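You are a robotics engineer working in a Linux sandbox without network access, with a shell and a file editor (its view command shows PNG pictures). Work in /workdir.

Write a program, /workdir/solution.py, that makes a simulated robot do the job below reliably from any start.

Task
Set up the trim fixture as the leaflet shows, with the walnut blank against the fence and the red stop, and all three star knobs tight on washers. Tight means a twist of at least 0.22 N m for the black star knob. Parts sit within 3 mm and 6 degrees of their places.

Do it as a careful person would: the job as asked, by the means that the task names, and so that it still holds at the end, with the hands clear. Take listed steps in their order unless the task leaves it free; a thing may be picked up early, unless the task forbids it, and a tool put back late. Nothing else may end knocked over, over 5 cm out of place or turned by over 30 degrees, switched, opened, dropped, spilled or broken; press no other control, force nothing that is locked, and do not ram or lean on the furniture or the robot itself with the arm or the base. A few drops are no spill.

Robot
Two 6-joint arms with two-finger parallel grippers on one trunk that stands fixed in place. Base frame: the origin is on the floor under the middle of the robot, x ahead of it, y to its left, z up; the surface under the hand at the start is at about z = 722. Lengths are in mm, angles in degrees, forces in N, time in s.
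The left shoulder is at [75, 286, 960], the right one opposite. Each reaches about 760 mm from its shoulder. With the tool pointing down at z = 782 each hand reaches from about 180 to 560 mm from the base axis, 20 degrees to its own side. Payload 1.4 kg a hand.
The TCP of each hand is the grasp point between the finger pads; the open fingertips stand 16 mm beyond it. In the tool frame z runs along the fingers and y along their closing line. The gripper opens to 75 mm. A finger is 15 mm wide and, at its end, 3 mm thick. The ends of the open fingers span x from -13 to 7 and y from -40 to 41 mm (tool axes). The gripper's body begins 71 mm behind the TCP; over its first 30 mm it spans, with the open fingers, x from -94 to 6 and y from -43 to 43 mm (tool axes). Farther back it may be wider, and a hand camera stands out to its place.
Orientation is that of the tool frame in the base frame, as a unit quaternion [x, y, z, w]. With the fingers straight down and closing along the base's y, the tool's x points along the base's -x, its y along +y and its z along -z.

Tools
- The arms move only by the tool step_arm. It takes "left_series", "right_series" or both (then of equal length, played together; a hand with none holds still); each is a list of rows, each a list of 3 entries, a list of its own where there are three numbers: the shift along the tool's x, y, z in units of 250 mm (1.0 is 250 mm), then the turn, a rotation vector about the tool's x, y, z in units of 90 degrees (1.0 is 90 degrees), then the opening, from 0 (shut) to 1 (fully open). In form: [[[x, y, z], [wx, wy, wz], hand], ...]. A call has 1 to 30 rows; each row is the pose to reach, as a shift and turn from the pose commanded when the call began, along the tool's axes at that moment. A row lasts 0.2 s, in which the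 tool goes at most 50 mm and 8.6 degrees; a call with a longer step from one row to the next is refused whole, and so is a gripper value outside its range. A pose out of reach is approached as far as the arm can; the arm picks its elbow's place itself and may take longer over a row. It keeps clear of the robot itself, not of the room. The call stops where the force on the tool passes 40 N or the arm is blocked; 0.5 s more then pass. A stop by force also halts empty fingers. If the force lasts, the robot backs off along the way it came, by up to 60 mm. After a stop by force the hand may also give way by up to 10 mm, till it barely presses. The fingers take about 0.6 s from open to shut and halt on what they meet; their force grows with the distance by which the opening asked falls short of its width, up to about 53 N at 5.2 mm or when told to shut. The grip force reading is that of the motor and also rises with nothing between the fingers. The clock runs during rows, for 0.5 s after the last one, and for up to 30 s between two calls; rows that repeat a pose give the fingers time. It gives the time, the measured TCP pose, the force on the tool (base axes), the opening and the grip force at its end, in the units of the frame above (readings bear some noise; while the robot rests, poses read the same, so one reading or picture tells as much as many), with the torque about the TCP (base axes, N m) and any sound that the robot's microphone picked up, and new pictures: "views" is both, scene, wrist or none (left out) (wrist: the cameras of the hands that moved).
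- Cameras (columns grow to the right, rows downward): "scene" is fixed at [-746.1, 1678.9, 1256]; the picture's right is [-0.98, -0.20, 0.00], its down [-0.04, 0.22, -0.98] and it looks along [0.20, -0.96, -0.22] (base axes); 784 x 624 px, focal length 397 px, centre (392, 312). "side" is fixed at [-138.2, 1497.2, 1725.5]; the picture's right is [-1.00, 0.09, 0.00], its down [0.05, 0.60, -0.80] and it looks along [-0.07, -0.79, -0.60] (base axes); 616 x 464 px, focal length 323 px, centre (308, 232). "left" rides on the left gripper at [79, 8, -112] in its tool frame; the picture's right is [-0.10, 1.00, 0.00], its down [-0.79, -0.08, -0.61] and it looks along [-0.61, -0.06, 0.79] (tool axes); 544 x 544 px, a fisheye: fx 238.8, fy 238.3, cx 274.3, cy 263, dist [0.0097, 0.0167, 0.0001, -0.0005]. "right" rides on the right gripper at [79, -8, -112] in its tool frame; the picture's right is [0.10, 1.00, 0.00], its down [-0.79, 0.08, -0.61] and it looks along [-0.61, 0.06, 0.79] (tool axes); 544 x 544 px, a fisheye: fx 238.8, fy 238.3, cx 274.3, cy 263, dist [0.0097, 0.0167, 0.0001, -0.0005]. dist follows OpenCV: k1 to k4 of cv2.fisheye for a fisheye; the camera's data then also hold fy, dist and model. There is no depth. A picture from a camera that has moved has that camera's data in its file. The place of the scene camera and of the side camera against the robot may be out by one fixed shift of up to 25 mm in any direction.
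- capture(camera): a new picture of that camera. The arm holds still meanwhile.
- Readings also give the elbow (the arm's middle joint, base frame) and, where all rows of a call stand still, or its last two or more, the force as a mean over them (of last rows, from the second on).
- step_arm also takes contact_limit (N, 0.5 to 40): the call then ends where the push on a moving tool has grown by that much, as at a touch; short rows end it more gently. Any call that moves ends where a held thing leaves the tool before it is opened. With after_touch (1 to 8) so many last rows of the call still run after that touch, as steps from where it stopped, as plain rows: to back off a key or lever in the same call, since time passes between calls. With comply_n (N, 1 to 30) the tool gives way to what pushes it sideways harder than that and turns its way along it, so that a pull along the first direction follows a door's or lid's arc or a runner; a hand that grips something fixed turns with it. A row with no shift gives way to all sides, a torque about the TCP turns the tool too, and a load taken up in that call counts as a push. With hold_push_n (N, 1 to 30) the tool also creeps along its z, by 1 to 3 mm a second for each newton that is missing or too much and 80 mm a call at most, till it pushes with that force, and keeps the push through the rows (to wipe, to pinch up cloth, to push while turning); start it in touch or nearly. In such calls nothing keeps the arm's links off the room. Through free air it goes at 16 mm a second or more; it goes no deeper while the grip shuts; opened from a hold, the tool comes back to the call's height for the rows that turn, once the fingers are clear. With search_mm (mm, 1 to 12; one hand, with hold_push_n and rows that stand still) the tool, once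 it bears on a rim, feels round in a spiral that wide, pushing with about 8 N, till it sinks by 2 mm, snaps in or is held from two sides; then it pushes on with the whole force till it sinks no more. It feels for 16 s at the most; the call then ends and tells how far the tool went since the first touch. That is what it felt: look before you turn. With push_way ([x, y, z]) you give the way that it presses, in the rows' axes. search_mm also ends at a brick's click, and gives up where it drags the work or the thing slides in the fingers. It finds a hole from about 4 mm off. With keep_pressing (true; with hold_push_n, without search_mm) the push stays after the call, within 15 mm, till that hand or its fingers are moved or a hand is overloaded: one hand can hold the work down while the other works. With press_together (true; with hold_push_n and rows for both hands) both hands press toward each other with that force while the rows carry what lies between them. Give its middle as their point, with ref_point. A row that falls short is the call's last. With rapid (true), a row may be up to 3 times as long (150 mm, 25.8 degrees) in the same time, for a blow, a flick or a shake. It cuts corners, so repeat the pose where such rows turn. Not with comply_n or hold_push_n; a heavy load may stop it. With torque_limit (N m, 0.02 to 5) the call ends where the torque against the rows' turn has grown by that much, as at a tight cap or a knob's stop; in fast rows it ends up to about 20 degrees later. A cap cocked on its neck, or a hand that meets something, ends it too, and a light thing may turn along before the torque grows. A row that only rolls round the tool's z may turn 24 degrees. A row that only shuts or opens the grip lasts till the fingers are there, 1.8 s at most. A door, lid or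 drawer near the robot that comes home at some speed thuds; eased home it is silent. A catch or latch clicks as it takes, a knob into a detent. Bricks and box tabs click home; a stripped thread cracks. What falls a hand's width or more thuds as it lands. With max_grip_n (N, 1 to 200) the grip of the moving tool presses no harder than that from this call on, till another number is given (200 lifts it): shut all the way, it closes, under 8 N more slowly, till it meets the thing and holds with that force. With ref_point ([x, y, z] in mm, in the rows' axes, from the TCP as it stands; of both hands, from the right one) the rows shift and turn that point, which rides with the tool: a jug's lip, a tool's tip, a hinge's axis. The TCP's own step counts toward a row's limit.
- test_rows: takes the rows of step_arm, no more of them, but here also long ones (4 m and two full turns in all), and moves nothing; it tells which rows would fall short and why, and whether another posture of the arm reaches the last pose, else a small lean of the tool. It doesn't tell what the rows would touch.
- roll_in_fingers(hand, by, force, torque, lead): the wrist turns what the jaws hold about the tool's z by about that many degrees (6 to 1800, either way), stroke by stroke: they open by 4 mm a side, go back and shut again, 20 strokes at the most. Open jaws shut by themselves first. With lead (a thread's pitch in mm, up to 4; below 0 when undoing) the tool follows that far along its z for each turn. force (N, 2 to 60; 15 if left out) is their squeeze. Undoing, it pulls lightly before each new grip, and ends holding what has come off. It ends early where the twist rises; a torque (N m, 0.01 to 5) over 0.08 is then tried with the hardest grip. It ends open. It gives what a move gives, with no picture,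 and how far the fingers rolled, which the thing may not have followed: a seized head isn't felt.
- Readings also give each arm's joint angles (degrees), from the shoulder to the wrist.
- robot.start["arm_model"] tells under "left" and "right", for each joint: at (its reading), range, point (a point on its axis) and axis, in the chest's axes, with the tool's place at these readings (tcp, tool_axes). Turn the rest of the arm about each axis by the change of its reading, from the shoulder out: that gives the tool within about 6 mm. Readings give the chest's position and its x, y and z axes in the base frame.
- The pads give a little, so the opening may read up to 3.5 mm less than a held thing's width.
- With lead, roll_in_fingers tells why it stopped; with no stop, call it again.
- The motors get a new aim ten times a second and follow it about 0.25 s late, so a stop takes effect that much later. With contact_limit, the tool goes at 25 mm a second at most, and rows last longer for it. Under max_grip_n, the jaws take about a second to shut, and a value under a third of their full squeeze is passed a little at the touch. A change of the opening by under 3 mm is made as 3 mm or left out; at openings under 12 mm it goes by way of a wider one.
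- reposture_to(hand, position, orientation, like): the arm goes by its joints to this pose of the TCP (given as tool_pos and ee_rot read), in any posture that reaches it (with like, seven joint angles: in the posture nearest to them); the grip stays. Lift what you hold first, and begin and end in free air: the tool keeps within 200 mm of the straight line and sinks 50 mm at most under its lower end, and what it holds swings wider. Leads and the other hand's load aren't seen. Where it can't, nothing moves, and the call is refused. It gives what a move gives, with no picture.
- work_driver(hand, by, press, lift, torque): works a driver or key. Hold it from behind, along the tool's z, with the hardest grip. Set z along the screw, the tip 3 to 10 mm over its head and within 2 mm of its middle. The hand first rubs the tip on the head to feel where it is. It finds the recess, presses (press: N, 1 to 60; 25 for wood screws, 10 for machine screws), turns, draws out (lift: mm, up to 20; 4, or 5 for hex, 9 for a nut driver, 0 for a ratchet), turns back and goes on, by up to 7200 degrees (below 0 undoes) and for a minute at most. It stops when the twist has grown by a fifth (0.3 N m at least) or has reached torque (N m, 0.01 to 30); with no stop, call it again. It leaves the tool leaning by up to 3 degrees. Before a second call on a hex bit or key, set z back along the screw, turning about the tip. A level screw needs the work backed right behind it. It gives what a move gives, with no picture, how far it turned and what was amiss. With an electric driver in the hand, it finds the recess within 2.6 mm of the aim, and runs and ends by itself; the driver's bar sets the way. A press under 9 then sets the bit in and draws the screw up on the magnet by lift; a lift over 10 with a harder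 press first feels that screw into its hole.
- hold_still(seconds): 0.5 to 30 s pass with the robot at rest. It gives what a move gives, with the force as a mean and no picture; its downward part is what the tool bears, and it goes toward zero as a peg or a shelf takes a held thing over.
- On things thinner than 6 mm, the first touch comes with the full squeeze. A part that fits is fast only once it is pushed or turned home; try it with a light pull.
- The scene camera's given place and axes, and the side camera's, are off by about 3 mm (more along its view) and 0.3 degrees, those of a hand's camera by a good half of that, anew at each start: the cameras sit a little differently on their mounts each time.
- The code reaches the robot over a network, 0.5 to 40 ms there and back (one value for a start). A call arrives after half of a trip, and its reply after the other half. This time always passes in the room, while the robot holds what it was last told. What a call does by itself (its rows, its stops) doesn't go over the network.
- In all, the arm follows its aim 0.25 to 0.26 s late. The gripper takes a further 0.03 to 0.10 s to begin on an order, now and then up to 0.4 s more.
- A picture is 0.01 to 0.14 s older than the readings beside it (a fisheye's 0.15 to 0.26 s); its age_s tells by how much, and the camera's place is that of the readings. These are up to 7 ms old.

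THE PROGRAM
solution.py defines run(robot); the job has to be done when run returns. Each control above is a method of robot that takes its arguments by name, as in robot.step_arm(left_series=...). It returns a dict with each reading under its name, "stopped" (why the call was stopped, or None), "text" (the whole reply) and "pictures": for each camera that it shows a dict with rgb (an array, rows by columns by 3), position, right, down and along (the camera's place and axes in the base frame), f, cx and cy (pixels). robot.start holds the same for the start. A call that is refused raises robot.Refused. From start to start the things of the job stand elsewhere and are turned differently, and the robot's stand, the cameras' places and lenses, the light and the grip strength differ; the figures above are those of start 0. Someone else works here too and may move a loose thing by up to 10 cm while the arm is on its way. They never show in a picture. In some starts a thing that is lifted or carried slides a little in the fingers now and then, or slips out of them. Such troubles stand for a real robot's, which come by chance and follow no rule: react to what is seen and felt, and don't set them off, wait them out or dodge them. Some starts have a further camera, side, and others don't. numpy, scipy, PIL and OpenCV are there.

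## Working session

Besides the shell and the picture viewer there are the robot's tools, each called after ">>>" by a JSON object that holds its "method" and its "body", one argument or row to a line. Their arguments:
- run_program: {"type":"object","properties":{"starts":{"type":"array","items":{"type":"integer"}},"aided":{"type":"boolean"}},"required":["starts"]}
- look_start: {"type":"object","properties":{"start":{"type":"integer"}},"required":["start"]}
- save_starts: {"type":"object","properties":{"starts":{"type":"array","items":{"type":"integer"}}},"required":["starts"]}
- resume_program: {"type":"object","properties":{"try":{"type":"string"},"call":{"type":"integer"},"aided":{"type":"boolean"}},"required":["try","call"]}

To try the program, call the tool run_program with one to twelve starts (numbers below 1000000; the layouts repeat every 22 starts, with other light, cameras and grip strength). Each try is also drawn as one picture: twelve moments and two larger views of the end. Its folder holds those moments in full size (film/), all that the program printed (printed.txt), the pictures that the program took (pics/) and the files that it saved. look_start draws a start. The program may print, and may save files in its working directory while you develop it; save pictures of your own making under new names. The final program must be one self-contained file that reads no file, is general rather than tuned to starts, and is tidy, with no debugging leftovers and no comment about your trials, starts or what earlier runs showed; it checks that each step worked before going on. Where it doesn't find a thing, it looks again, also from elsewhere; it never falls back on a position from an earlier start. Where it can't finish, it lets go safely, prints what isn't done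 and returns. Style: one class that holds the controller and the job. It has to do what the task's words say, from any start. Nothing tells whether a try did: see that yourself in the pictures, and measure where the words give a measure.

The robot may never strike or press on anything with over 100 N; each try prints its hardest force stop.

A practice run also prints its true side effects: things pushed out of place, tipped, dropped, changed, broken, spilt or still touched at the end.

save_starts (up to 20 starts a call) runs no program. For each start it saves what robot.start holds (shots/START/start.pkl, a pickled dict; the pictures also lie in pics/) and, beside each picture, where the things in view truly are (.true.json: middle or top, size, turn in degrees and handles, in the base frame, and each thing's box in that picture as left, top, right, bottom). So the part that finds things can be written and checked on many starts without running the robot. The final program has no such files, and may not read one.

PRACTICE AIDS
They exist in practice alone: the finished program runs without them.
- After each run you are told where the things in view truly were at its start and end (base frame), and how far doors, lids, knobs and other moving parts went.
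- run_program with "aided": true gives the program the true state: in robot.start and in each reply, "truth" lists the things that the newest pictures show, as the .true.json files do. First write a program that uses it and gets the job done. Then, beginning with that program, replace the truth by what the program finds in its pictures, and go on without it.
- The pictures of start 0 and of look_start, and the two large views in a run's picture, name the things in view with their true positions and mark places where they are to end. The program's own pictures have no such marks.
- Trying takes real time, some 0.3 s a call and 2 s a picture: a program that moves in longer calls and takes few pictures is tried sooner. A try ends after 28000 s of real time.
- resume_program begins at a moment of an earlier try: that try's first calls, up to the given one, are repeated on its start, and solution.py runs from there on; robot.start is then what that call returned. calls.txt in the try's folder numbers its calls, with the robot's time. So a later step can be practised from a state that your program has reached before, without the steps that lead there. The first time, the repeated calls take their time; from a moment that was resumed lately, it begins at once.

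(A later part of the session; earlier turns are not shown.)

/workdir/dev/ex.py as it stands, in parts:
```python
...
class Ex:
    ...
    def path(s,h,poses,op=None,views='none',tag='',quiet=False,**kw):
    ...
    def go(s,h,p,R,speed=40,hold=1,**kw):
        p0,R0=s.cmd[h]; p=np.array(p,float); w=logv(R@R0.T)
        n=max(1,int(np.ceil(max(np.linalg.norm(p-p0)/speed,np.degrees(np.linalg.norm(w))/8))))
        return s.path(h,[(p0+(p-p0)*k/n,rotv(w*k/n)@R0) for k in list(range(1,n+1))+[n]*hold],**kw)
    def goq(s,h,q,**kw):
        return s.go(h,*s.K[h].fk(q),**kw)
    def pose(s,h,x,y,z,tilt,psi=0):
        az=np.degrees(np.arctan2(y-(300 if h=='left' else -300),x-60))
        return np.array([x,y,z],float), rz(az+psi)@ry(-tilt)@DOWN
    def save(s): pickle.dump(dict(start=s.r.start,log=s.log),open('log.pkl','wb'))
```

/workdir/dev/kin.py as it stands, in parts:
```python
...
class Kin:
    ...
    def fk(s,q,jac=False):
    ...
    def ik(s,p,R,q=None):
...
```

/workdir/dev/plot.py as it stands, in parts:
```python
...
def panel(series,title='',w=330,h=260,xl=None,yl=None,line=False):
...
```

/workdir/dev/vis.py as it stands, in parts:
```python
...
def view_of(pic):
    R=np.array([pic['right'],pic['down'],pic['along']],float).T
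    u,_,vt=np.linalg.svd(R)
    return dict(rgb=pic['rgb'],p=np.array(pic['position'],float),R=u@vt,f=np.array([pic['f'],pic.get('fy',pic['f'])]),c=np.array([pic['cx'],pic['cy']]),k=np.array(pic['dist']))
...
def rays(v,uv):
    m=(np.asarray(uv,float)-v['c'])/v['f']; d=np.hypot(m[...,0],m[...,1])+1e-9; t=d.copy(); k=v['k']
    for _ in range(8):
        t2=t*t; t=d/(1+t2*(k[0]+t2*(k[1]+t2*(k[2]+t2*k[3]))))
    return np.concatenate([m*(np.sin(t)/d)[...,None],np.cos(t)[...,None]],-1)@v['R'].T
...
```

View /tmp/a.png

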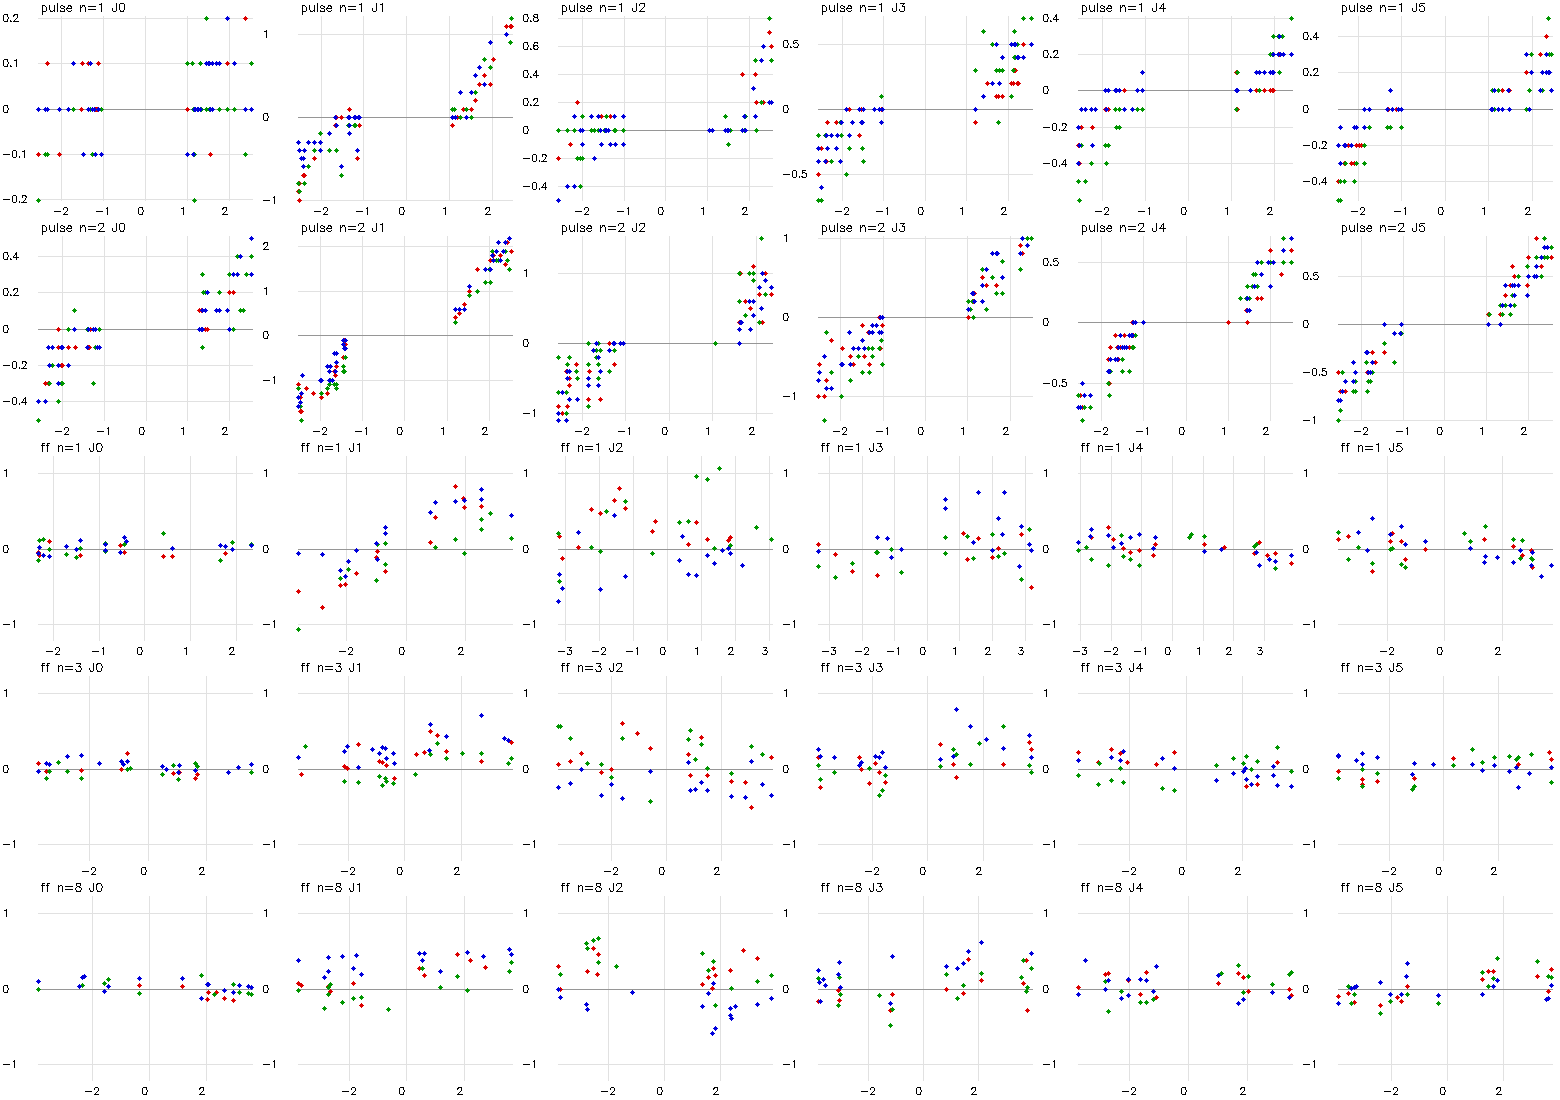

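```bash
cd /workdir; cat > solution.py <<'E'
import sys; sys.path.insert(0,'/workdir/dev')
from ex import *
B=np.array([.45,1.5,.8,.9,.8,.75])
def run(robot):
    e=Ex(robot); h='left'; K=e.K[h]; f=open('texts.txt','w')
    def show(tag,r): f.write('--- '+tag+'\n'+'\n'.join(l for l in r['text'].split('\n') if not l.startswith(('right','chest')))+'\n')
    for tilt in (0,25):
        p,R=e.pose(h,345,300,780,tilt,0)
        e.go(h,p,R,quiet=True,op=0,hold=3)
        for dz in list(range(40,100,6))+list(range(94,30,-12)):
            e.go(h,p-[0,0,dz],R,quiet=True,hold=3,tag='press')
        e.go(h,p-[0,0,90],R,quiet=True,hold=3,tag='press')
        for d in ([0,6,0],[0,12,0],[0,18,0],[0,24,0],[0,12,0],[0,0,0],[0,-12,0],[0,-24,0],[0,0,0]):
            e.go(h,p-[0,0,90]+d,R,quiet=True,hold=3,tag='side')
        e.go(h,p,R,quiet=True)
    p,R=e.pose(h,345,300,760,0,0)
    e.go(h,p,R,quiet=True); show('at',e.last)
    r=robot.step_arm(left_series=[[[0,0,k*4/250],[0,0,0],0] for k in range(1,12)],contact_limit=3); show('contact',r)
    r=robot.step_arm(left_series=[[[0,0,0],[0,0,0],0]]*10,hold_push_n=5); show('push',r)
    r=robot.step_arm(left_series=[[[0,0,0],[0,0,0],0]]*5); show('still',r)
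    r=robot.step_arm(left_series=[[[0,0,0],[0,0,0],0]]*5,hold_push_n=8,search_mm=5); show('search',r)
    r=robot.step_arm(left_series=[[[0,0,-k*20/250],[0,0,0],0] for k in (1,2,3,4,5,5)]); show('up',r)
    for z in (850,850,855,900):
        r=robot.reposture_to(hand='left',position=[345,300,z],orientation=[0,1,0,0]); show('reposture %d'%z,r)
    r=robot.roll_in_fingers(hand='left',by=200,lead=1.25); show('roll',r)
    e.save()
E
```

```text
(no output)
```

>>> {"method": "run_program", "body": {
  "starts": [0]
}}

```text
start 0: the program ran to its end; ended at 108 s after 67 calls; force stops 2, the hardest at 47 N; side effects: none; picture: runs/011_start0/film.png
truly, at the start (base frame, mm): brass dowel pin middle [460.0, -183.0, 759.0], turned -90.0 degrees; brass dowel pin middle [460.0, -227.0, 759.0], turned -90.0 degrees; beech fence bar middle [545.0, 345.0, 749.0], turned 0.0 degrees; red stop block middle [631.0, -106.0, 742.0], turned -156.0 degrees; walnut edging blank middle [600.0, 418.0, 744.0], turned -178.0 degrees; yellow featherboard middle [592.0, 501.0, 742.0], turned -158.0 degrees; thick steel washer middle [460.0, -122.0, 743.0], turned -90.0 degrees; thick steel washer middle [515.0, -122.0, 743.0], turned -90.0 degrees; thick steel washer middle [570.0, -122.0, 743.0], turned -90.0 degrees; black star knob middle [443.0, -48.0, 746.0], turned -74.0 degrees; black star knob middle [530.0, -195.0, 746.0], turned 0.0 degrees; black star knob middle [558.0, -314.0, 734.0], turned -119.0 degrees; studded fixture plate middle [510.0, 140.0, 759.0], turned -90.0 degrees; fixture parts board middle [545.0, 140.0, 735.0], turned -90.0 degrees
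truly, at the end (base frame, mm): brass dowel pin middle [460.0, -183.0, 759.0], turned -90.0 degrees; brass dowel pin middle [460.0, -227.0, 759.0], turned -90.0 degrees; beech fence bar middle [545.0, 345.0, 749.0], turned 0.0 degrees; red stop block middle [631.0, -106.0, 742.0], turned -156.0 degrees; walnut edging blank middle [600.0, 418.0, 744.0], turned -178.0 degrees; yellow featherboard middle [592.0, 501.0, 742.0], turned -158.0 degrees; thick steel washer middle [460.0, -122.0, 743.0], turned -90.0 degrees; thick steel washer middle [515.0, -122.0, 743.0], turned -90.0 degrees; thick steel washer middle [570.0, -122.0, 743.0], turned -90.0 degrees; black star knob middle [443.0, -48.0, 746.0], turned -74.0 degrees; black star knob middle [530.0, -195.0, 746.0], turned 0.0 degrees; black star knob middle [558.0, -314.0, 734.0], turned -119.0 degrees; studded fixture plate middle [510.0, 140.0, 759.0], turned -90.0 degrees; fixture parts board middle [545.0, 140.0, 735.0], turned -90.0 degrees
```

```bash
cd /workdir/dev; grep -v -E "elbow|joints allow|grip_force" ../runs/011_start0/texts.txt | tr '\n' ' ' | sed 's/--- /\n/g; s/left_//g'; cat > t15.py <<'E'
from kin import *
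import pickle,glob
np.set_printoptions(suppress=True,linewidth=200,precision=2)
d=pickle.load(open('../runs/011_start0/log.pkl','rb')); h='left'
K=Kin(d['start']['arm_model'][h],np.array([0,0,960.]))
print()
for l in d['log']:
    r=l['rep'];q=np.array(r[h+'_joint angles'])[J]
    p,R,Jm,_=K.fk(q,True); Jr=Jm*180/np.pi
    F=np.array(r.get(h+'_mean force',r[h+'_contact_force']))
    tau=Jr[:3].T@F/1000+Jr[3:].T@np.array(r[h+'_torque'])
    print(l['tag'],np.round(l['cmd'][0]),r[h+'_tool_pos'],'F',F,'dq',q-l['qc'],'tau',tau)
E
python3 t15.py
```

```text
at time: 76.8 tool_pos: [345.3, 298.2, 807.8] ee_rot: [-0.001, 1.0, 0.009, 0.006] contact_force: [-3.0, -1.1, 0.4] torque: [0.02, -0.02, 0.04] width: 0.0 joint angles: [0.8, 23.6, 0.0, 117.6, 38.1, 91.0, 0.9] stops so far: 2, the hardest at 47 N 
contact time: 79.5 tool_pos: [348.1, 298.5, 769.1] ee_rot: [-0.001, 1.0, 0.009, 0.002] contact_force: [-0.2, 0.1, 0.4] torque: [-0.01, 0.01, 0.03] width: 0.0 joint angles: [0.7, 30.3, 0.0, 118.5, 31.0, 91.0, 0.9] stops so far: 2, the hardest at 47 N 
push time: 82.1 tool_pos: [348.6, 298.6, 738.1] ee_rot: [-0.001, 1.0, 0.009, 0.002] contact_force: [1.0, -0.7, 0.9] mean force: [0.24, -0.42, 1.12] torque: [0.03, 0.01, -0.03] width: 0.0 joint angles: [0.7, 35.5, 0.0, 119.4, 24.9, 91.0, 0.9] stops so far: 2, the hardest at 47 N 
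still time: 83.6 tool_pos: [349.4, 298.8, 737.8] ee_rot: [-0.002, 1.0, 0.009, 0.003] contact_force: [-0.9, -0.8, 1.4] mean force: [0.34, -0.37, 1.29] torque: [0.05, 0.02, 0.04] width: 0.0 joint angles: [0.7, 35.5, 0.0, 119.4, 24.7, 91.0, 0.8] stops so far: 2, the hardest at 47 N 
search time: 100.9 tool_pos: [348.6, 299.5, 737.0] ee_rot: [-0.003, 1.0, -0.001, 0.018] contact_force: [1.0, -1.5, 8.0] mean force: [0.17, 0.28, 9.44] torque: [0.0, -0.01, 0.05] width: 0.0 joint angles: [0.0, 34.4, 0.0, 121.4, 22.1, 90.0, 0.3] the left tool went since the first touch: [-0.5, 0.1, 0.2] stops so far: 2, the hardest at 47 N 
up time: 102.6 tool_pos: [331.9, 301.2, 819.6] ee_rot: [-0.003, 1.0, -0.002, -0.011] contact_force: [-0.3, -1.1, -0.7] torque: [-0.07, -0.02, -0.02] width: 0.0 joint angles: [-0.3, 21.3, 0.0, 118.1, 41.8, 89.8, 0.0] stops so far: 2, the hardest at 47 N 
reposture 850 time: 103.4 tool_pos: [344.7, 299.9, 840.7] ee_rot: [-0.001, 1.0, -0.002, -0.003] contact_force: [0.1, 0.1, -0.8] torque: [-0.04, -0.05, -0.01] width: 0.0 joint angles: [-0.1, 20.4, 0.0, 113.5, 46.4, 89.8, 0.0] stops so far: 2, the hardest at 47 N 
reposture 850 time: 104.1 tool_pos: [341.3, 299.8, 842.4] ee_rot: [-0.001, 1.0, -0.002, -0.01] contact_force: [0.2, 0.1, -1.7] torque: [-0.03, 0.0, -0.01] width: 0.0 joint angles: [-0.1, 20.3, 0.0, 113.4, 47.4, 89.8, 0.0] stops so far: 2, the hardest at 47 N 
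reposture 855 time: 104.8 tool_pos: [339.5, 299.9, 845.2] ee_rot: [-0.001, 1.0, -0.002, -0.012] contact_force: [-1.4, 0.0, -0.9] torque: [0.0, 0.02, 0.02] width: 0.0 joint angles: [-0.1, 19.9, 0.0, 113.3, 48.3, 89.8, 0.0] stops so far: 2, the hardest at 47 N 
reposture 900 time: 105.6 tool_pos: [351.4, 299.9, 891.5] ee_rot: [-0.001, 1.0, -0.002, 0.01] contact_force: [0.3, -0.2, 0.4] torque: [0.0, -0.06, -0.01] width: 0.0 joint angles: [-0.1, 15.8, 0.0, 106.8, 56.3, 89.8, 0.0] stops so far: 2, the hardest at 47 N 
roll time: 107.6 tool_pos: [343.5, 300.1, 893.9] ee_rot: [-0.001, 1.0, -0.002, -0.006] contact_force: [0.0, 0.1, -1.6] mean force: [0.15, 0.13, -1.25] torque: [-0.01, -0.03, -0.01] width: 0.0 joint angles: [-0.1, 15.7, 0.0, 106.6, 58.4, 89.8, 0.0] stops so far: 2, the hardest at 47 N fingers rolled: 0.0 strokes: 0 stopped: the jaws are shut, and hold nothing 
 [345. 300. 780.] [348.0, 299.0, 786.5] F [ 0.13 -0.09  1.2 ] dq [ 0.2  -1.09 -0.36  0.75  0.01  0.2 ] tau [-0.01 -0.35 -0.24  0.01 -0.03  0.04]
press [345. 300. 740.] [347.2, 298.8, 744.7] F [-0.1  -0.16  0.85] dq [ 0.2  -0.8  -0.3   0.7   0.01  0.2 ] tau [ 0.06 -0.18 -0.03  0.09 -0.02 -0.  ]
press [345. 300. 734.] [349.2, 298.7, 740.2] F [-0.32 -0.36  1.35] dq [ 0.2  -1.07 -0.39  0.76  0.01  0.2 ] tau [ 0.08 -0.3  -0.03  0.12 -0.13  0.04]
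press [345. 300. 728.] [348.9, 298.6, 737.0] F [-0.28  0.2   5.13] dq [ 0.2  -1.55 -0.45  1.4   0.01  0.2 ] tau [-0.07 -1.27 -0.42  0.33  0.06  0.  ]
press [345. 300. 722.] [348.8, 298.5, 736.8] F [-0.7   0.12  9.21] dq [ 0.2  -2.55 -0.48  2.43  0.01  0.2 ] tau [-0.03 -2.28 -0.72  0.59  0.01 -0.01]
press [345. 300. 716.] [349.0, 298.5, 736.4] F [-2.17  0.2  16.13] dq [ 0.2  -3.47 -0.77  3.84  0.01  0.2 ] tau [-0.07 -3.81 -0.86  1.24  0.06  0.  ]
press [345. 300. 710.] [349.0, 298.5, 736.2] F [-1.8   0.48 20.54] dq [ 0.2  -4.39 -0.94  5.13  0.01  0.2 ] tau [-0.14 -5.04 -1.48  1.4   0.02 -0.02]
press [345. 300. 704.] [349.1, 298.7, 735.9] F [-2.09  0.04 25.38] dq [ 0.2  -5.24 -1.27  6.61  0.01  0.2 ] tau [ 0.01 -6.28 -1.88  1.71  0.01 -0.02]
press [345. 300. 698.] [349.3, 298.8, 735.6] F [-1.81  0.15 30.21] dq [ 0.2  -5.99 -1.77  8.26  0.01  0.2 ] tau [-0.03 -7.65 -2.51  1.91  0.01 -0.02]
press [345. 300. 692.] [347.3, 298.9, 732.9] F [-2.03 -0.31 33.48] dq [ 0.2  -6.46 -1.83  9.6   0.01  0.2 ] tau [ 0.08 -8.4  -2.62  2.22 -0.06  0.02]
press [345. 300. 686.] [347.3, 299.1, 732.5] F [-2.74  0.21 37.22] dq [ 0.1  -7.24 -2.27 11.21  0.01  0.2 ] tau [-0.04 -9.42 -2.84  2.47  0.06 -0.03]
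press [345. 300. 686.] [347.3, 299.1, 732.5] F [-2.7  -0.21 37.11] dq [ 0.1  -7.24 -2.27 11.21  0.01  0.2 ] tau [ 0.11 -9.39 -2.83  2.47 -0.05 -0.04]
press [345. 300. 698.] [348.7, 299.1, 735.4] F [ 0.09 -0.3  30.59] dq [ 0.1  -5.49 -2.47  9.16  0.01  0.2 ] tau [ 0.12 -8.27 -3.42  1.46 -0.02 -0.02]
press [345. 300. 710.] [349.3, 298.8, 736.2] F [ 1.72 -0.12 22.03] dq [ 0.2  -3.69 -2.14  6.53  0.01  0.2 ] tau [ 0.03 -6.17 -3.07  0.77 -0.02  0.01]
press [345. 300. 722.] [349.2, 299.1, 736.7] F [ 2.27 -0.35 13.46] dq [ 0.1  -1.85 -1.68  3.73  0.01  0.2 ] tau [ 0.08 -4.06 -2.44  0.14 -0.02  0.04]
press [345. 300. 734.] [349.1, 299.2, 737.3] F [ 2.12 -0.03  4.74] dq [ 0.1  -0.07 -1.09  1.06 -0.09  0.2 ] tau [-0.03 -1.69 -1.41 -0.24  0.    0.04]
press [345. 300. 746.] [347.0, 298.7, 740.9] F [ 2.17 -0.21 -1.54] dq [ 0.2   1.24 -0.47 -0.57 -0.09  0.2 ] tau [ 0.06 -0.11 -0.81 -0.63 -0.03  0.01]
press [345. 300. 690.] [347.5, 299.0, 732.8] F [-1.75  0.23 33.65] dq [ 0.1  -6.55 -2.18 10.24  0.01  0.2 ] tau [-0.02 -8.55 -2.77  2.17  0.06 -0.06]
side [345. 306. 690.] [347.7, 300.3, 732.7] F [-2.05 -1.21 34.27] dq [ 0.55 -6.56 -2.17 10.23 -0.79  0.74] tau [ 0.35 -8.7  -2.75  2.22 -0.27  0.07]
side [345. 312. 690.] [347.7, 301.0, 732.8] F [-1.85 -1.93 34.04] dq [ 0.89 -6.58 -2.12 10.2  -2.09  0.99] tau [ 0.57 -8.63 -2.75  2.22 -0.5   0.12]
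side [345. 318. 690.] [347.5, 301.7, 732.7] F [-2.02 -3.01 33.86] dq [ 1.13 -6.61 -2.05 10.16 -3.39  1.23] tau [ 0.96 -8.53 -2.63  2.26 -0.75  0.13]
side [345. 324. 690.] [347.4, 302.5, 732.6] F [-1.24 -3.66 33.39] dq [ 1.18 -6.55 -1.94 10.09 -4.99  1.47] tau [ 1.15 -8.55 -2.86  2.08 -1.04  0.19]
side [345. 312. 690.] [347.6, 299.9, 732.7] F [-1.45 -0.18 35.45] dq [-0.21 -6.48 -2.12 10.3  -4.59 -0.11] tau [ 0.19 -9.14 -3.12  2.14 -0.46 -0.01]
side [345. 300. 690.] [347.6, 298.5, 732.5] F [-1.53  1.   35.37] dq [-0.6  -6.55 -2.28 10.34 -1.59 -0.5 ] tau [-0.2  -9.13 -3.11  2.15  0.04 -0.09]
side [345. 288. 690.] [347.9, 296.3, 732.9] F [-1.57  2.56 34.73] dq [-0.89 -6.58 -2.22 10.4   1.11 -0.89] tau [-0.75 -8.84 -2.91  2.23  0.45 -0.13]
side [345. 276. 690.] [347.8, 294.9, 732.9] F [-1.74  4.28 34.29] dq [-1.27 -6.55 -2.14 10.29  4.   -1.47] tau [-1.3  -8.7  -2.76  2.25  0.99 -0.22]
side [345. 300. 690.] [347.9, 299.0, 733.0] F [-1.25 -0.71 35.04] dq [ 0.5  -6.55 -2.28 10.44  0.61  0.5 ] tau [ 0.17 -9.05 -3.14  2.12 -0.05  0.05]
 [345. 300. 780.] [342.7, 299.4, 773.7] F [-0.6 -0.6 -0.8] dq [ 0.4   0.91  0.54 -1.15  0.51  0.4 ] tau [ 0.12  0.29  0.33  0.08 -0.06  0.08]
 [345. 300. 780.] [343.1, 299.7, 777.1] F [ 1.98 -0.7  -0.98] dq [ 0.4   0.9  -0.59  0.89  0.6   0.3 ] tau [ 0.17 -0.08 -0.64 -0.39 -0.08  0.05]
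press [345. 300. 740.] [345.0, 299.7, 742.2] F [ 0.37 -0.51  0.98] dq [ 0.4  -0.56 -0.09  0.75  0.6   0.3 ] tau [ 0.14 -0.29 -0.29 -0.1  -0.02  0.01]
press [345. 300. 734.] [346.1, 299.6, 737.5] F [-0.56 -0.44  1.38] dq [ 0.4  -0.8  -0.18  0.89  0.6   0.3 ] tau [ 0.09 -0.17  0.1   0.12 -0.03  0.04]
press [345. 300. 728.] [346.4, 299.6, 736.1] F [-3.38 -0.18 11.21] dq [ 0.4  -2.17 -0.24  2.21  0.6   0.3 ] tau [ 0.03 -2.16 -0.19  0.17 -0.01  0.02]
press [345. 300. 722.] [346.5, 299.7, 735.7] F [-7.83 -0.04 23.95] dq [ 0.3  -3.66 -0.25  3.8   0.6   0.3 ] tau [-0.03 -4.5  -0.12  0.48  0.06  0.02]
press [345. 300. 716.] [344.7, 299.8, 733.3] F [-12.4   -0.02  34.9 ] dq [ 0.4  -4.86 -0.21  5.38  0.6   0.3 ] tau [ 0.01 -6.27  0.4   0.97  0.05 -0.02]
press [345. 300. 710.] [346.3, 298.6, 736.4] F [-13.32   0.59  38.58] dq [ 0.5  -7.28 -0.14  7.22  0.4   0.3 ] tau [-0.14 -7.27 -0.08  0.76  0.09 -0.03]
press [345. 300. 704.] [346.2, 298.5, 736.2] F [-4.42  0.28 12.49] dq [ 0.5  -8.91 -0.02  8.83  0.5   0.3 ] tau [-0.06 -2.27  0.09  0.33  0.04 -0.02]
press [345. 300. 698.] [346.4, 298.5, 735.8] F [-8.88  0.02 25.95] dq [  0.5  -10.55   0.14  10.31   0.5    0.4 ] tau [ 0.01 -4.79  0.04  0.6   0.06 -0.02]
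press [345. 300. 692.] [344.4, 299.0, 732.7] F [-12.62  -0.08  35.89] dq [  0.4  -11.7    0.35  11.75   0.5    0.3 ] tau [ 0.05 -6.46  0.39  0.99  0.01 -0.03]
press [345. 300. 686.] [346.5, 298.4, 736.0] F [-3.2 -1.2 11.3] dq [  0.5  -14.14   0.59  13.45   0.5    0.4 ] tau [ 0.3  -2.28 -0.35  0.06 -0.11  0.07]
press [345. 300. 686.] [346.5, 298.3, 736.3] F [-3.15 -0.12  9.62] dq [  0.5  -14.24   0.59  13.55   0.5    0.4 ] tau [ 0.06 -1.85 -0.09  0.16 -0.   -0.02]
press [345. 300. 698.] [342.5, 298.7, 740.6] F [ 0.35  0.13 -2.02] dq [  0.5  -12.15   0.14  12.81   0.5    0.4 ] tau [-0.05  0.38  0.1  -0.03  0.02  0.01]
press [345. 300. 710.] [339.2, 298.5, 750.9] F [-0.13  0.02 -2.08] dq [  0.5  -11.78  -0.24  13.22   0.5    0.4 ] tau [ 0.04  0.54  0.4   0.12 -0.07 -0.02]
press [345. 300. 722.] [338.9, 298.6, 762.2] F [-0.23  0.18 -1.76] dq [  0.5  -11.26  -0.85  13.4    0.5    0.4 ] tau [-0.02  0.47  0.41  0.12  0.01 -0.03]
press [345. 300. 734.] [339.1, 298.2, 774.4] F [-0.38  0.11 -1.96] dq [  0.6  -10.9   -1.28  13.39   0.5    0.4 ] tau [-0.02  0.53  0.52  0.15  0.02 -0.02]
press [345. 300. 746.] [340.0, 298.2, 786.4] F [-0.44  0.09 -1.72] dq [  0.6  -10.34  -2.05  13.5    0.5    0.4 ] tau [-0.02  0.51  0.55  0.19 -0.01  0.  ]
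press [345. 300. 690.] [345.9, 298.0, 740.0] F [ 0.4  -0.45  1.32] dq [  0.6  -14.08  -0.08  14.46   0.5    0.4 ] tau [ 0.14 -0.39 -0.36 -0.13 -0.1   0.02]
side [345. 306. 690.] [346.0, 303.0, 740.2] F [ 0.73 -0.76  0.89] dq [  1.05 -14.08  -0.06  14.33   0.98   1.02] tau [ 0.17 -0.38 -0.47 -0.21 -0.07  0.06]
side [345. 312. 690.] [345.9, 310.7, 740.1] F [ 0.09 -0.76  1.12] dq [  1.   -14.09  -0.    14.27   1.35   0.95] tau [ 0.18 -0.3  -0.21 -0.08 -0.07  0.05]
side [345. 318. 690.] [345.5, 316.2, 740.0] F [-0.19 -0.74  1.2 ] dq [  1.05 -14.11   0.19  14.17   1.51   0.97] tau [ 0.17 -0.23 -0.06  0.02 -0.09  0.06]
side [345. 324. 690.] [345.1, 322.2, 740.1] F [-0.44 -0.63  1.32] dq [  1.09 -14.13   0.32  14.02   1.48   1.08] tau [ 0.11 -0.23  0.02  0.05 -0.04  0.06]
side [345. 312. 690.] [345.6, 312.4, 739.9] F [0.07 0.8  1.26] dq [  0.2  -13.99   0.1   14.27   0.45  -0.15] tau [-0.25 -0.35 -0.25 -0.09  0.14 -0.02]
side [345. 300. 690.] [346.0, 299.5, 739.9] F [0.28 0.41 1.29] dq [  0.1  -13.98   0.02  14.26   0.    -0.1 ] tau [-0.07 -0.35 -0.3  -0.09  0.04 -0.06]
side [345. 288. 690.] [346.0, 287.4, 740.0] F [0.52 0.65 0.97] dq [  0.1  -13.99   0.1   14.17  -0.04  -0.15] tau [-0.15 -0.35 -0.37 -0.16  0.07 -0.05]
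side [345. 276. 690.] [345.2, 275.4, 739.9] F [-0.28  0.45  1.15] dq [  0.02 -14.03   0.22  13.92  -0.17  -0.19] tau [-0.06 -0.23 -0.04  0.01  0.03 -0.07]
side [345. 300. 690.] [346.1, 298.8, 740.0] F [-0.03 -0.42  1.24] dq [  0.9  -13.98   0.02  14.26   1.4    1.1 ] tau [ 0.09 -0.29 -0.17 -0.04 -0.05  0.04]
 [345. 300. 780.] [343.6, 298.7, 821.3] F [ 0.4 -0.2 -1.6] dq [ 0.9  -8.7  -3.59 12.49  1.4   1.  ] tau [ 0.04  0.32  0.19 -0.05 -0.04  0.03]
 [345. 300. 760.] [345.3, 298.2, 807.8] F [-3.  -1.1  0.4] dq [ 0.8  -7.79 -1.95  9.04  1.01  0.9 ] tau [ 0.28  0.33  1.09  0.72 -0.17  0.09]
```

```bash
cd /workdir/dev
cat > t16.py <<'E'
from vis import *
import pickle
d=pickle.load(open('../runs/008_start5/log.pkl','rb'))
ims=[]
for l in d['log']:
    if l['tag']=='open' and l['h']=='left':
        r=l['rep'];h=l['h']; v=view_of(r['pictures'][h]); print(r[h+'_width'],r['pictures'][h].keys())
        im=(255*(v['rgb'][170:470,100:450]/255.)**0.55).astype(np.uint8)
        ims.append(cv2.resize(im,None,fx=2.2,fy=2.2,interpolation=cv2.INTER_CUBIC))
save([ims[i] for i in (0,1,2,4)],2)
E
python3 t16.py
```

```text
75.1 dict_keys(['position', 'right', 'down', 'along', 'f', 'cx', 'cy', 'fy', 'dist', 'model', 'age_s', 'rgb'])
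50.0 dict_keys(['position', 'right', 'down', 'along', 'f', 'cx', 'cy', 'fy', 'dist', 'model', 'age_s', 'rgb'])
25.2 dict_keys(['position', 'right', 'down', 'along', 'f', 'cx', 'cy', 'fy', 'dist', 'model', 'age_s', 'rgb'])
9.9 dict_keys(['position', 'right', 'down', 'along', 'f', 'cx', 'cy', 'fy', 'dist', 'model', 'age_s', 'rgb'])
0.0 dict_keys(['position', 'right', 'down', 'along', 'f', 'cx', 'cy', 'fy', 'dist', 'model', 'age_s', 'rgb'])
```

View /tmp/a.png

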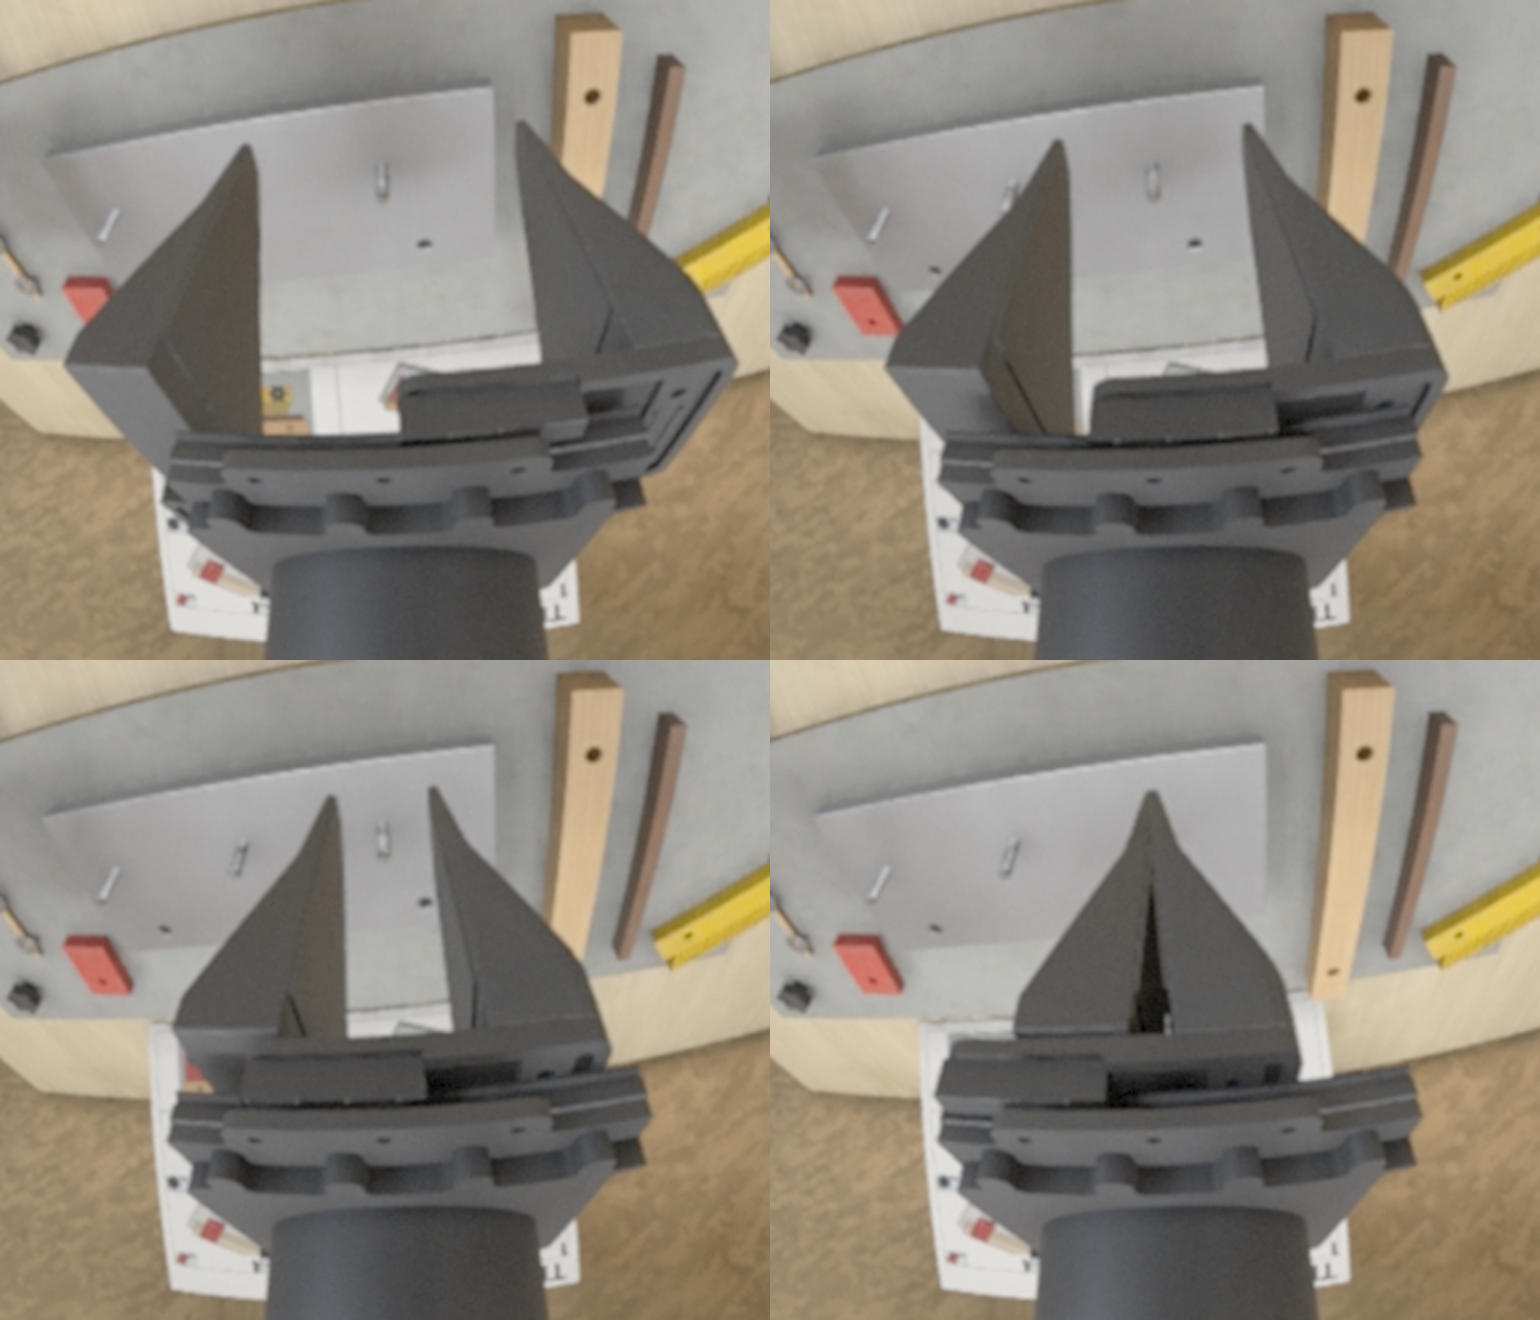

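```bash
cd /workdir/dev; cat > t17.py <<'E'
from vis import *
import pickle
np.set_printoptions(suppress=True,linewidth=200,precision=1)
d=pickle.load(open('../runs/008_start5/log.pkl','rb'))
V={}
for l in d['log']:
    if l['tag']=='open':
        r=l['rep'];h=l['h']; v=view_of(r['pictures'][h]); p=np.array(r[h+'_tool_pos']);R=Rot.from_quat(r[h+'_ee_rot']).as_matrix()
        v['p']=R.T@(v['p']-p); v['R']=R.T@v['R']; V[h,round(r[h+'_width'])]=v
print(V['left',75]['p'],V['right',75]['p'],V.keys())
def tri(obs,s):
    A=0;b=0
    for w,uv in obs.items():
        v=V['left',w]; dd=rays(v,(np.array(uv)+.5)/2.2-.5+[100,170]); M=np.eye(3)-np.outer(dd,dd); A=A+M; b=b+M@(v['p']-[0,s*w/2,0])
    return np.linalg.solve(A,b)
if __name__=='__main__':
  for n,o,s in [('tip',{75:(246,144),50:(288,139),25:(331,135),0:(376,131)},-1),('outer',{75:(66,362),50:(116,366),25:(175,368),0:(245,371)},-1),('inner',{75:(148,368),50:(209,368),25:(277,370),0:(360,371)},-1),('shoulder',{25:(182,340),0:(250,335)},-1),('kink',{75:(205,205),50:(252,197),25:(305,190),0:(358,188)},-1),
   ('tip+',{75:(521,120),50:(478,123),25:(433,126),0:(386,130)},1),('outer+',{75:(738,364),50:(677,376),25:(609,386),0:(530,397)},1),('sh+',{75:(700,288),50:(645,293),25:(583,301),0:(508,310)},1),('carr',{75:(403,380),50:(325,381),25:(244,382),0:(175,384)},1)]:
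    print(n,tri(o,s))
E
python3 t17.py; ls ../runs/009_start5/pics
```

```text
[  78.7    7.5 -112.4] [  78.9   -7.5 -113.3] dict_keys([('left', 75), ('right', 75), ('left', 50), ('right', 50), ('left', 25), ('right', 25), ('left', 10), ('right', 10), ('left', 0), ('right', 0)])
tip [ 7.8 -1.2 13.2]
outer [ 10.  -22.1 -64.1]
inner [ 10.6  -3.  -65. ]
shoulder [ 14.5 -20.1 -61. ]
kink [ 10.5  -4.5 -16.9]
tip+ [ 7.1  1.7 14.5]
outer+ [  6.6  23.8 -70.5]
sh+ [  8.5  23.  -53.7]
carr [ 10.6 -33.6 -67.5]
000_left.json
000_left.png
000_right.json
000_right.png
000_scene.json
000_scene.png
000_side.json
000_side.png
006_right.json
006_right.png
010_right.json
010_right.png
014_right.json
014_right.png
```

```bash
cd /workdir; cat > solution.py <<'E'
import sys; sys.path.insert(0,'/workdir/dev')
from ex import *
B=np.array([.45,1.5,.8,.9,.8,.75])
def run(robot):
    e=Ex(robot); h='left'; K=e.K[h]
    p,R=e.pose(h,500,170,830,15,0)
    e.go(h,p,R,quiet=True,op=0.4)
    out=[]
    def shot(tag):
        r=robot.capture(camera=h); out.append((tag,e.log[-1]['qc'],r,e.last))
    q=K.ik(p,R,e.q(h))[0]
    e.path(h,[K.fk(q+s*a*B) for a,s in zip(np.linspace(1.6,.7,7),[1,-1]*4) for _ in (0,1)]+[K.fk(q)],rapid=True,quiet=True); shot('dither')
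    q=e.q(h)
    for a in (0,.35,.7,0,-.35,-.7,0):
        e.goq(h,q+a*B,quiet=True); shot('off %.2f'%a)
    A=np.array([2.0,0,0,1.5,1.7,1.6])
    for s in [1]*5+[-1]*7+[1]*5:
        q=e.q(h); e.path(h,[K.fk(q)]+[K.fk(q+s*A*B)]*2+[K.fk(q)],rapid=True,quiet=True); e.goq(h,e.q(h),quiet=True,hold=0); shot('pulse %d'%s)
    pickle.dump((robot.start['arm_model'],out),open('out.pkl','wb'))
    print(out[0][2].keys())
E
```

```text
(no output)
```

>>> {"method": "run_program", "body": {
  "starts": [0,12]
}}

```text
start 0: the program ran to its end; ended at 48 s after 68 calls; force stops 0; side effects: none; picture: runs/012_start0/film.png
truly, at the start (base frame, mm): brass dowel pin middle [460.0, -183.0, 759.0], turned -90.0 degrees; brass dowel pin middle [460.0, -227.0, 759.0], turned -90.0 degrees; beech fence bar middle [545.0, 345.0, 749.0], turned 0.0 degrees; red stop block middle [631.0, -106.0, 742.0], turned -156.0 degrees; walnut edging blank middle [600.0, 418.0, 744.0], turned -178.0 degrees; yellow featherboard middle [592.0, 501.0, 742.0], turned -158.0 degrees; thick steel washer middle [460.0, -122.0, 743.0], turned -90.0 degrees; thick steel washer middle [515.0, -122.0, 743.0], turned -90.0 degrees; thick steel washer middle [570.0, -122.0, 743.0], turned -90.0 degrees; black star knob middle [443.0, -48.0, 746.0], turned -74.0 degrees; black star knob middle [530.0, -195.0, 746.0], turned 0.0 degrees; black star knob middle [558.0, -314.0, 734.0], turned -119.0 degrees; studded fixture plate middle [510.0, 140.0, 759.0], turned -90.0 degrees; fixture parts board middle [545.0, 140.0, 735.0], turned -90.0 degrees
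truly, at the end (base frame, mm): brass dowel pin middle [460.0, -183.0, 759.0], turned -90.0 degrees; brass dowel pin middle [460.0, -227.0, 759.0], turned -90.0 degrees; beech fence bar middle [545.0, 345.0, 749.0], turned 0.0 degrees; red stop block middle [631.0, -106.0, 742.0], turned -156.0 degrees; walnut edging blank middle [600.0, 418.0, 744.0], turned -178.0 degrees; yellow featherboard middle [592.0, 501.0, 742.0], turned -158.0 degrees; thick steel washer middle [460.0, -122.0, 743.0], turned -90.0 degrees; thick steel washer middle [515.0, -122.0, 743.0], turned -90.0 degrees; thick steel washer middle [570.0, -122.0, 743.0], turned -90.0 degrees; black star knob middle [443.0, -48.0, 746.0], turned -74.0 degrees; black star knob middle [530.0, -195.0, 746.0], turned 0.0 degrees; black star knob middle [558.0, -314.0, 734.0], turned -119.0 degrees; studded fixture plate middle [510.0, 140.0, 759.0], turned -90.0 degrees; fixture parts board middle [545.0, 140.0, 735.0], turned -90.0 degrees; trim fixture leaflet middle [820.0, 140.0, 855.0], turned -90.0 degrees
dict_keys(['stopped', 'text', 'taken', 'pictures'])

start 12: the program ran to its end; ended at 47 s after 68 calls; force stops 0; side effects: none; picture: runs/012_start12/film.png
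truly, at the start (base frame, mm): brass dowel pin middle [460.0, -183.0, 759.0], turned -90.0 degrees; brass dowel pin middle [460.0, -227.0, 759.0], turned -90.0 degrees; beech fence bar middle [545.0, 345.0, 749.0], turned 0.0 degrees; red stop block middle [644.0, -69.0, 742.0], turned -8.0 degrees; walnut edging blank middle [610.0, 393.0, 744.0], turned -178.0 degrees; yellow featherboard middle [492.0, 544.0, 741.0], turned 99.0 degrees; thick steel washer middle [460.0, -122.0, 743.0], turned -90.0 degrees; thick steel washer middle [515.0, -122.0, 743.0], turned -90.0 degrees; thick steel washer middle [570.0, -122.0, 743.0], turned -90.0 degrees; black star knob middle [470.0, -65.0, 746.0], turned 0.0 degrees; black star knob middle [516.0, -247.0, 746.0], turned -72.0 degrees; black star knob middle [566.0, -190.0, 746.0], turned -4.0 degrees; studded fixture plate middle [510.0, 140.0, 759.0], turned -90.0 degrees; fixture parts board middle [545.0, 140.0, 735.0], turned -90.0 degrees
truly, at the end (base frame, mm): brass dowel pin middle [460.0, -183.0, 759.0], turned -90.0 degrees; brass dowel pin middle [460.0, -227.0, 759.0], turned -90.0 degrees; beech fence bar middle [545.0, 345.0, 749.0], turned 0.0 degrees; red stop block middle [644.0, -69.0, 742.0], turned -8.0 degrees; walnut edging blank middle [610.0, 393.0, 744.0], turned -178.0 degrees; yellow featherboard middle [492.0, 544.0, 741.0], turned 99.0 degrees; thick steel washer middle [460.0, -122.0, 743.0], turned -90.0 degrees; thick steel washer middle [515.0, -122.0, 743.0], turned -90.0 degrees; thick steel washer middle [570.0, -122.0, 743.0], turned -90.0 degrees; black star knob middle [470.0, -65.0, 746.0], turned 0.0 degrees; black star knob middle [516.0, -247.0, 746.0], turned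 -72.0 degrees; black star knob middle [566.0, -190.0, 746.0], turned -4.0 degrees; studded fixture plate middle [510.0, 140.0, 759.0], turned -90.0 degrees; fixture parts board middle [545.0, 140.0, 735.0], turned -90.0 degrees; trim fixture leaflet middle [820.0, 140.0, 855.0], turned -90.0 degrees
dict_keys(['stopped', 'text', 'taken', 'pictures'])
```

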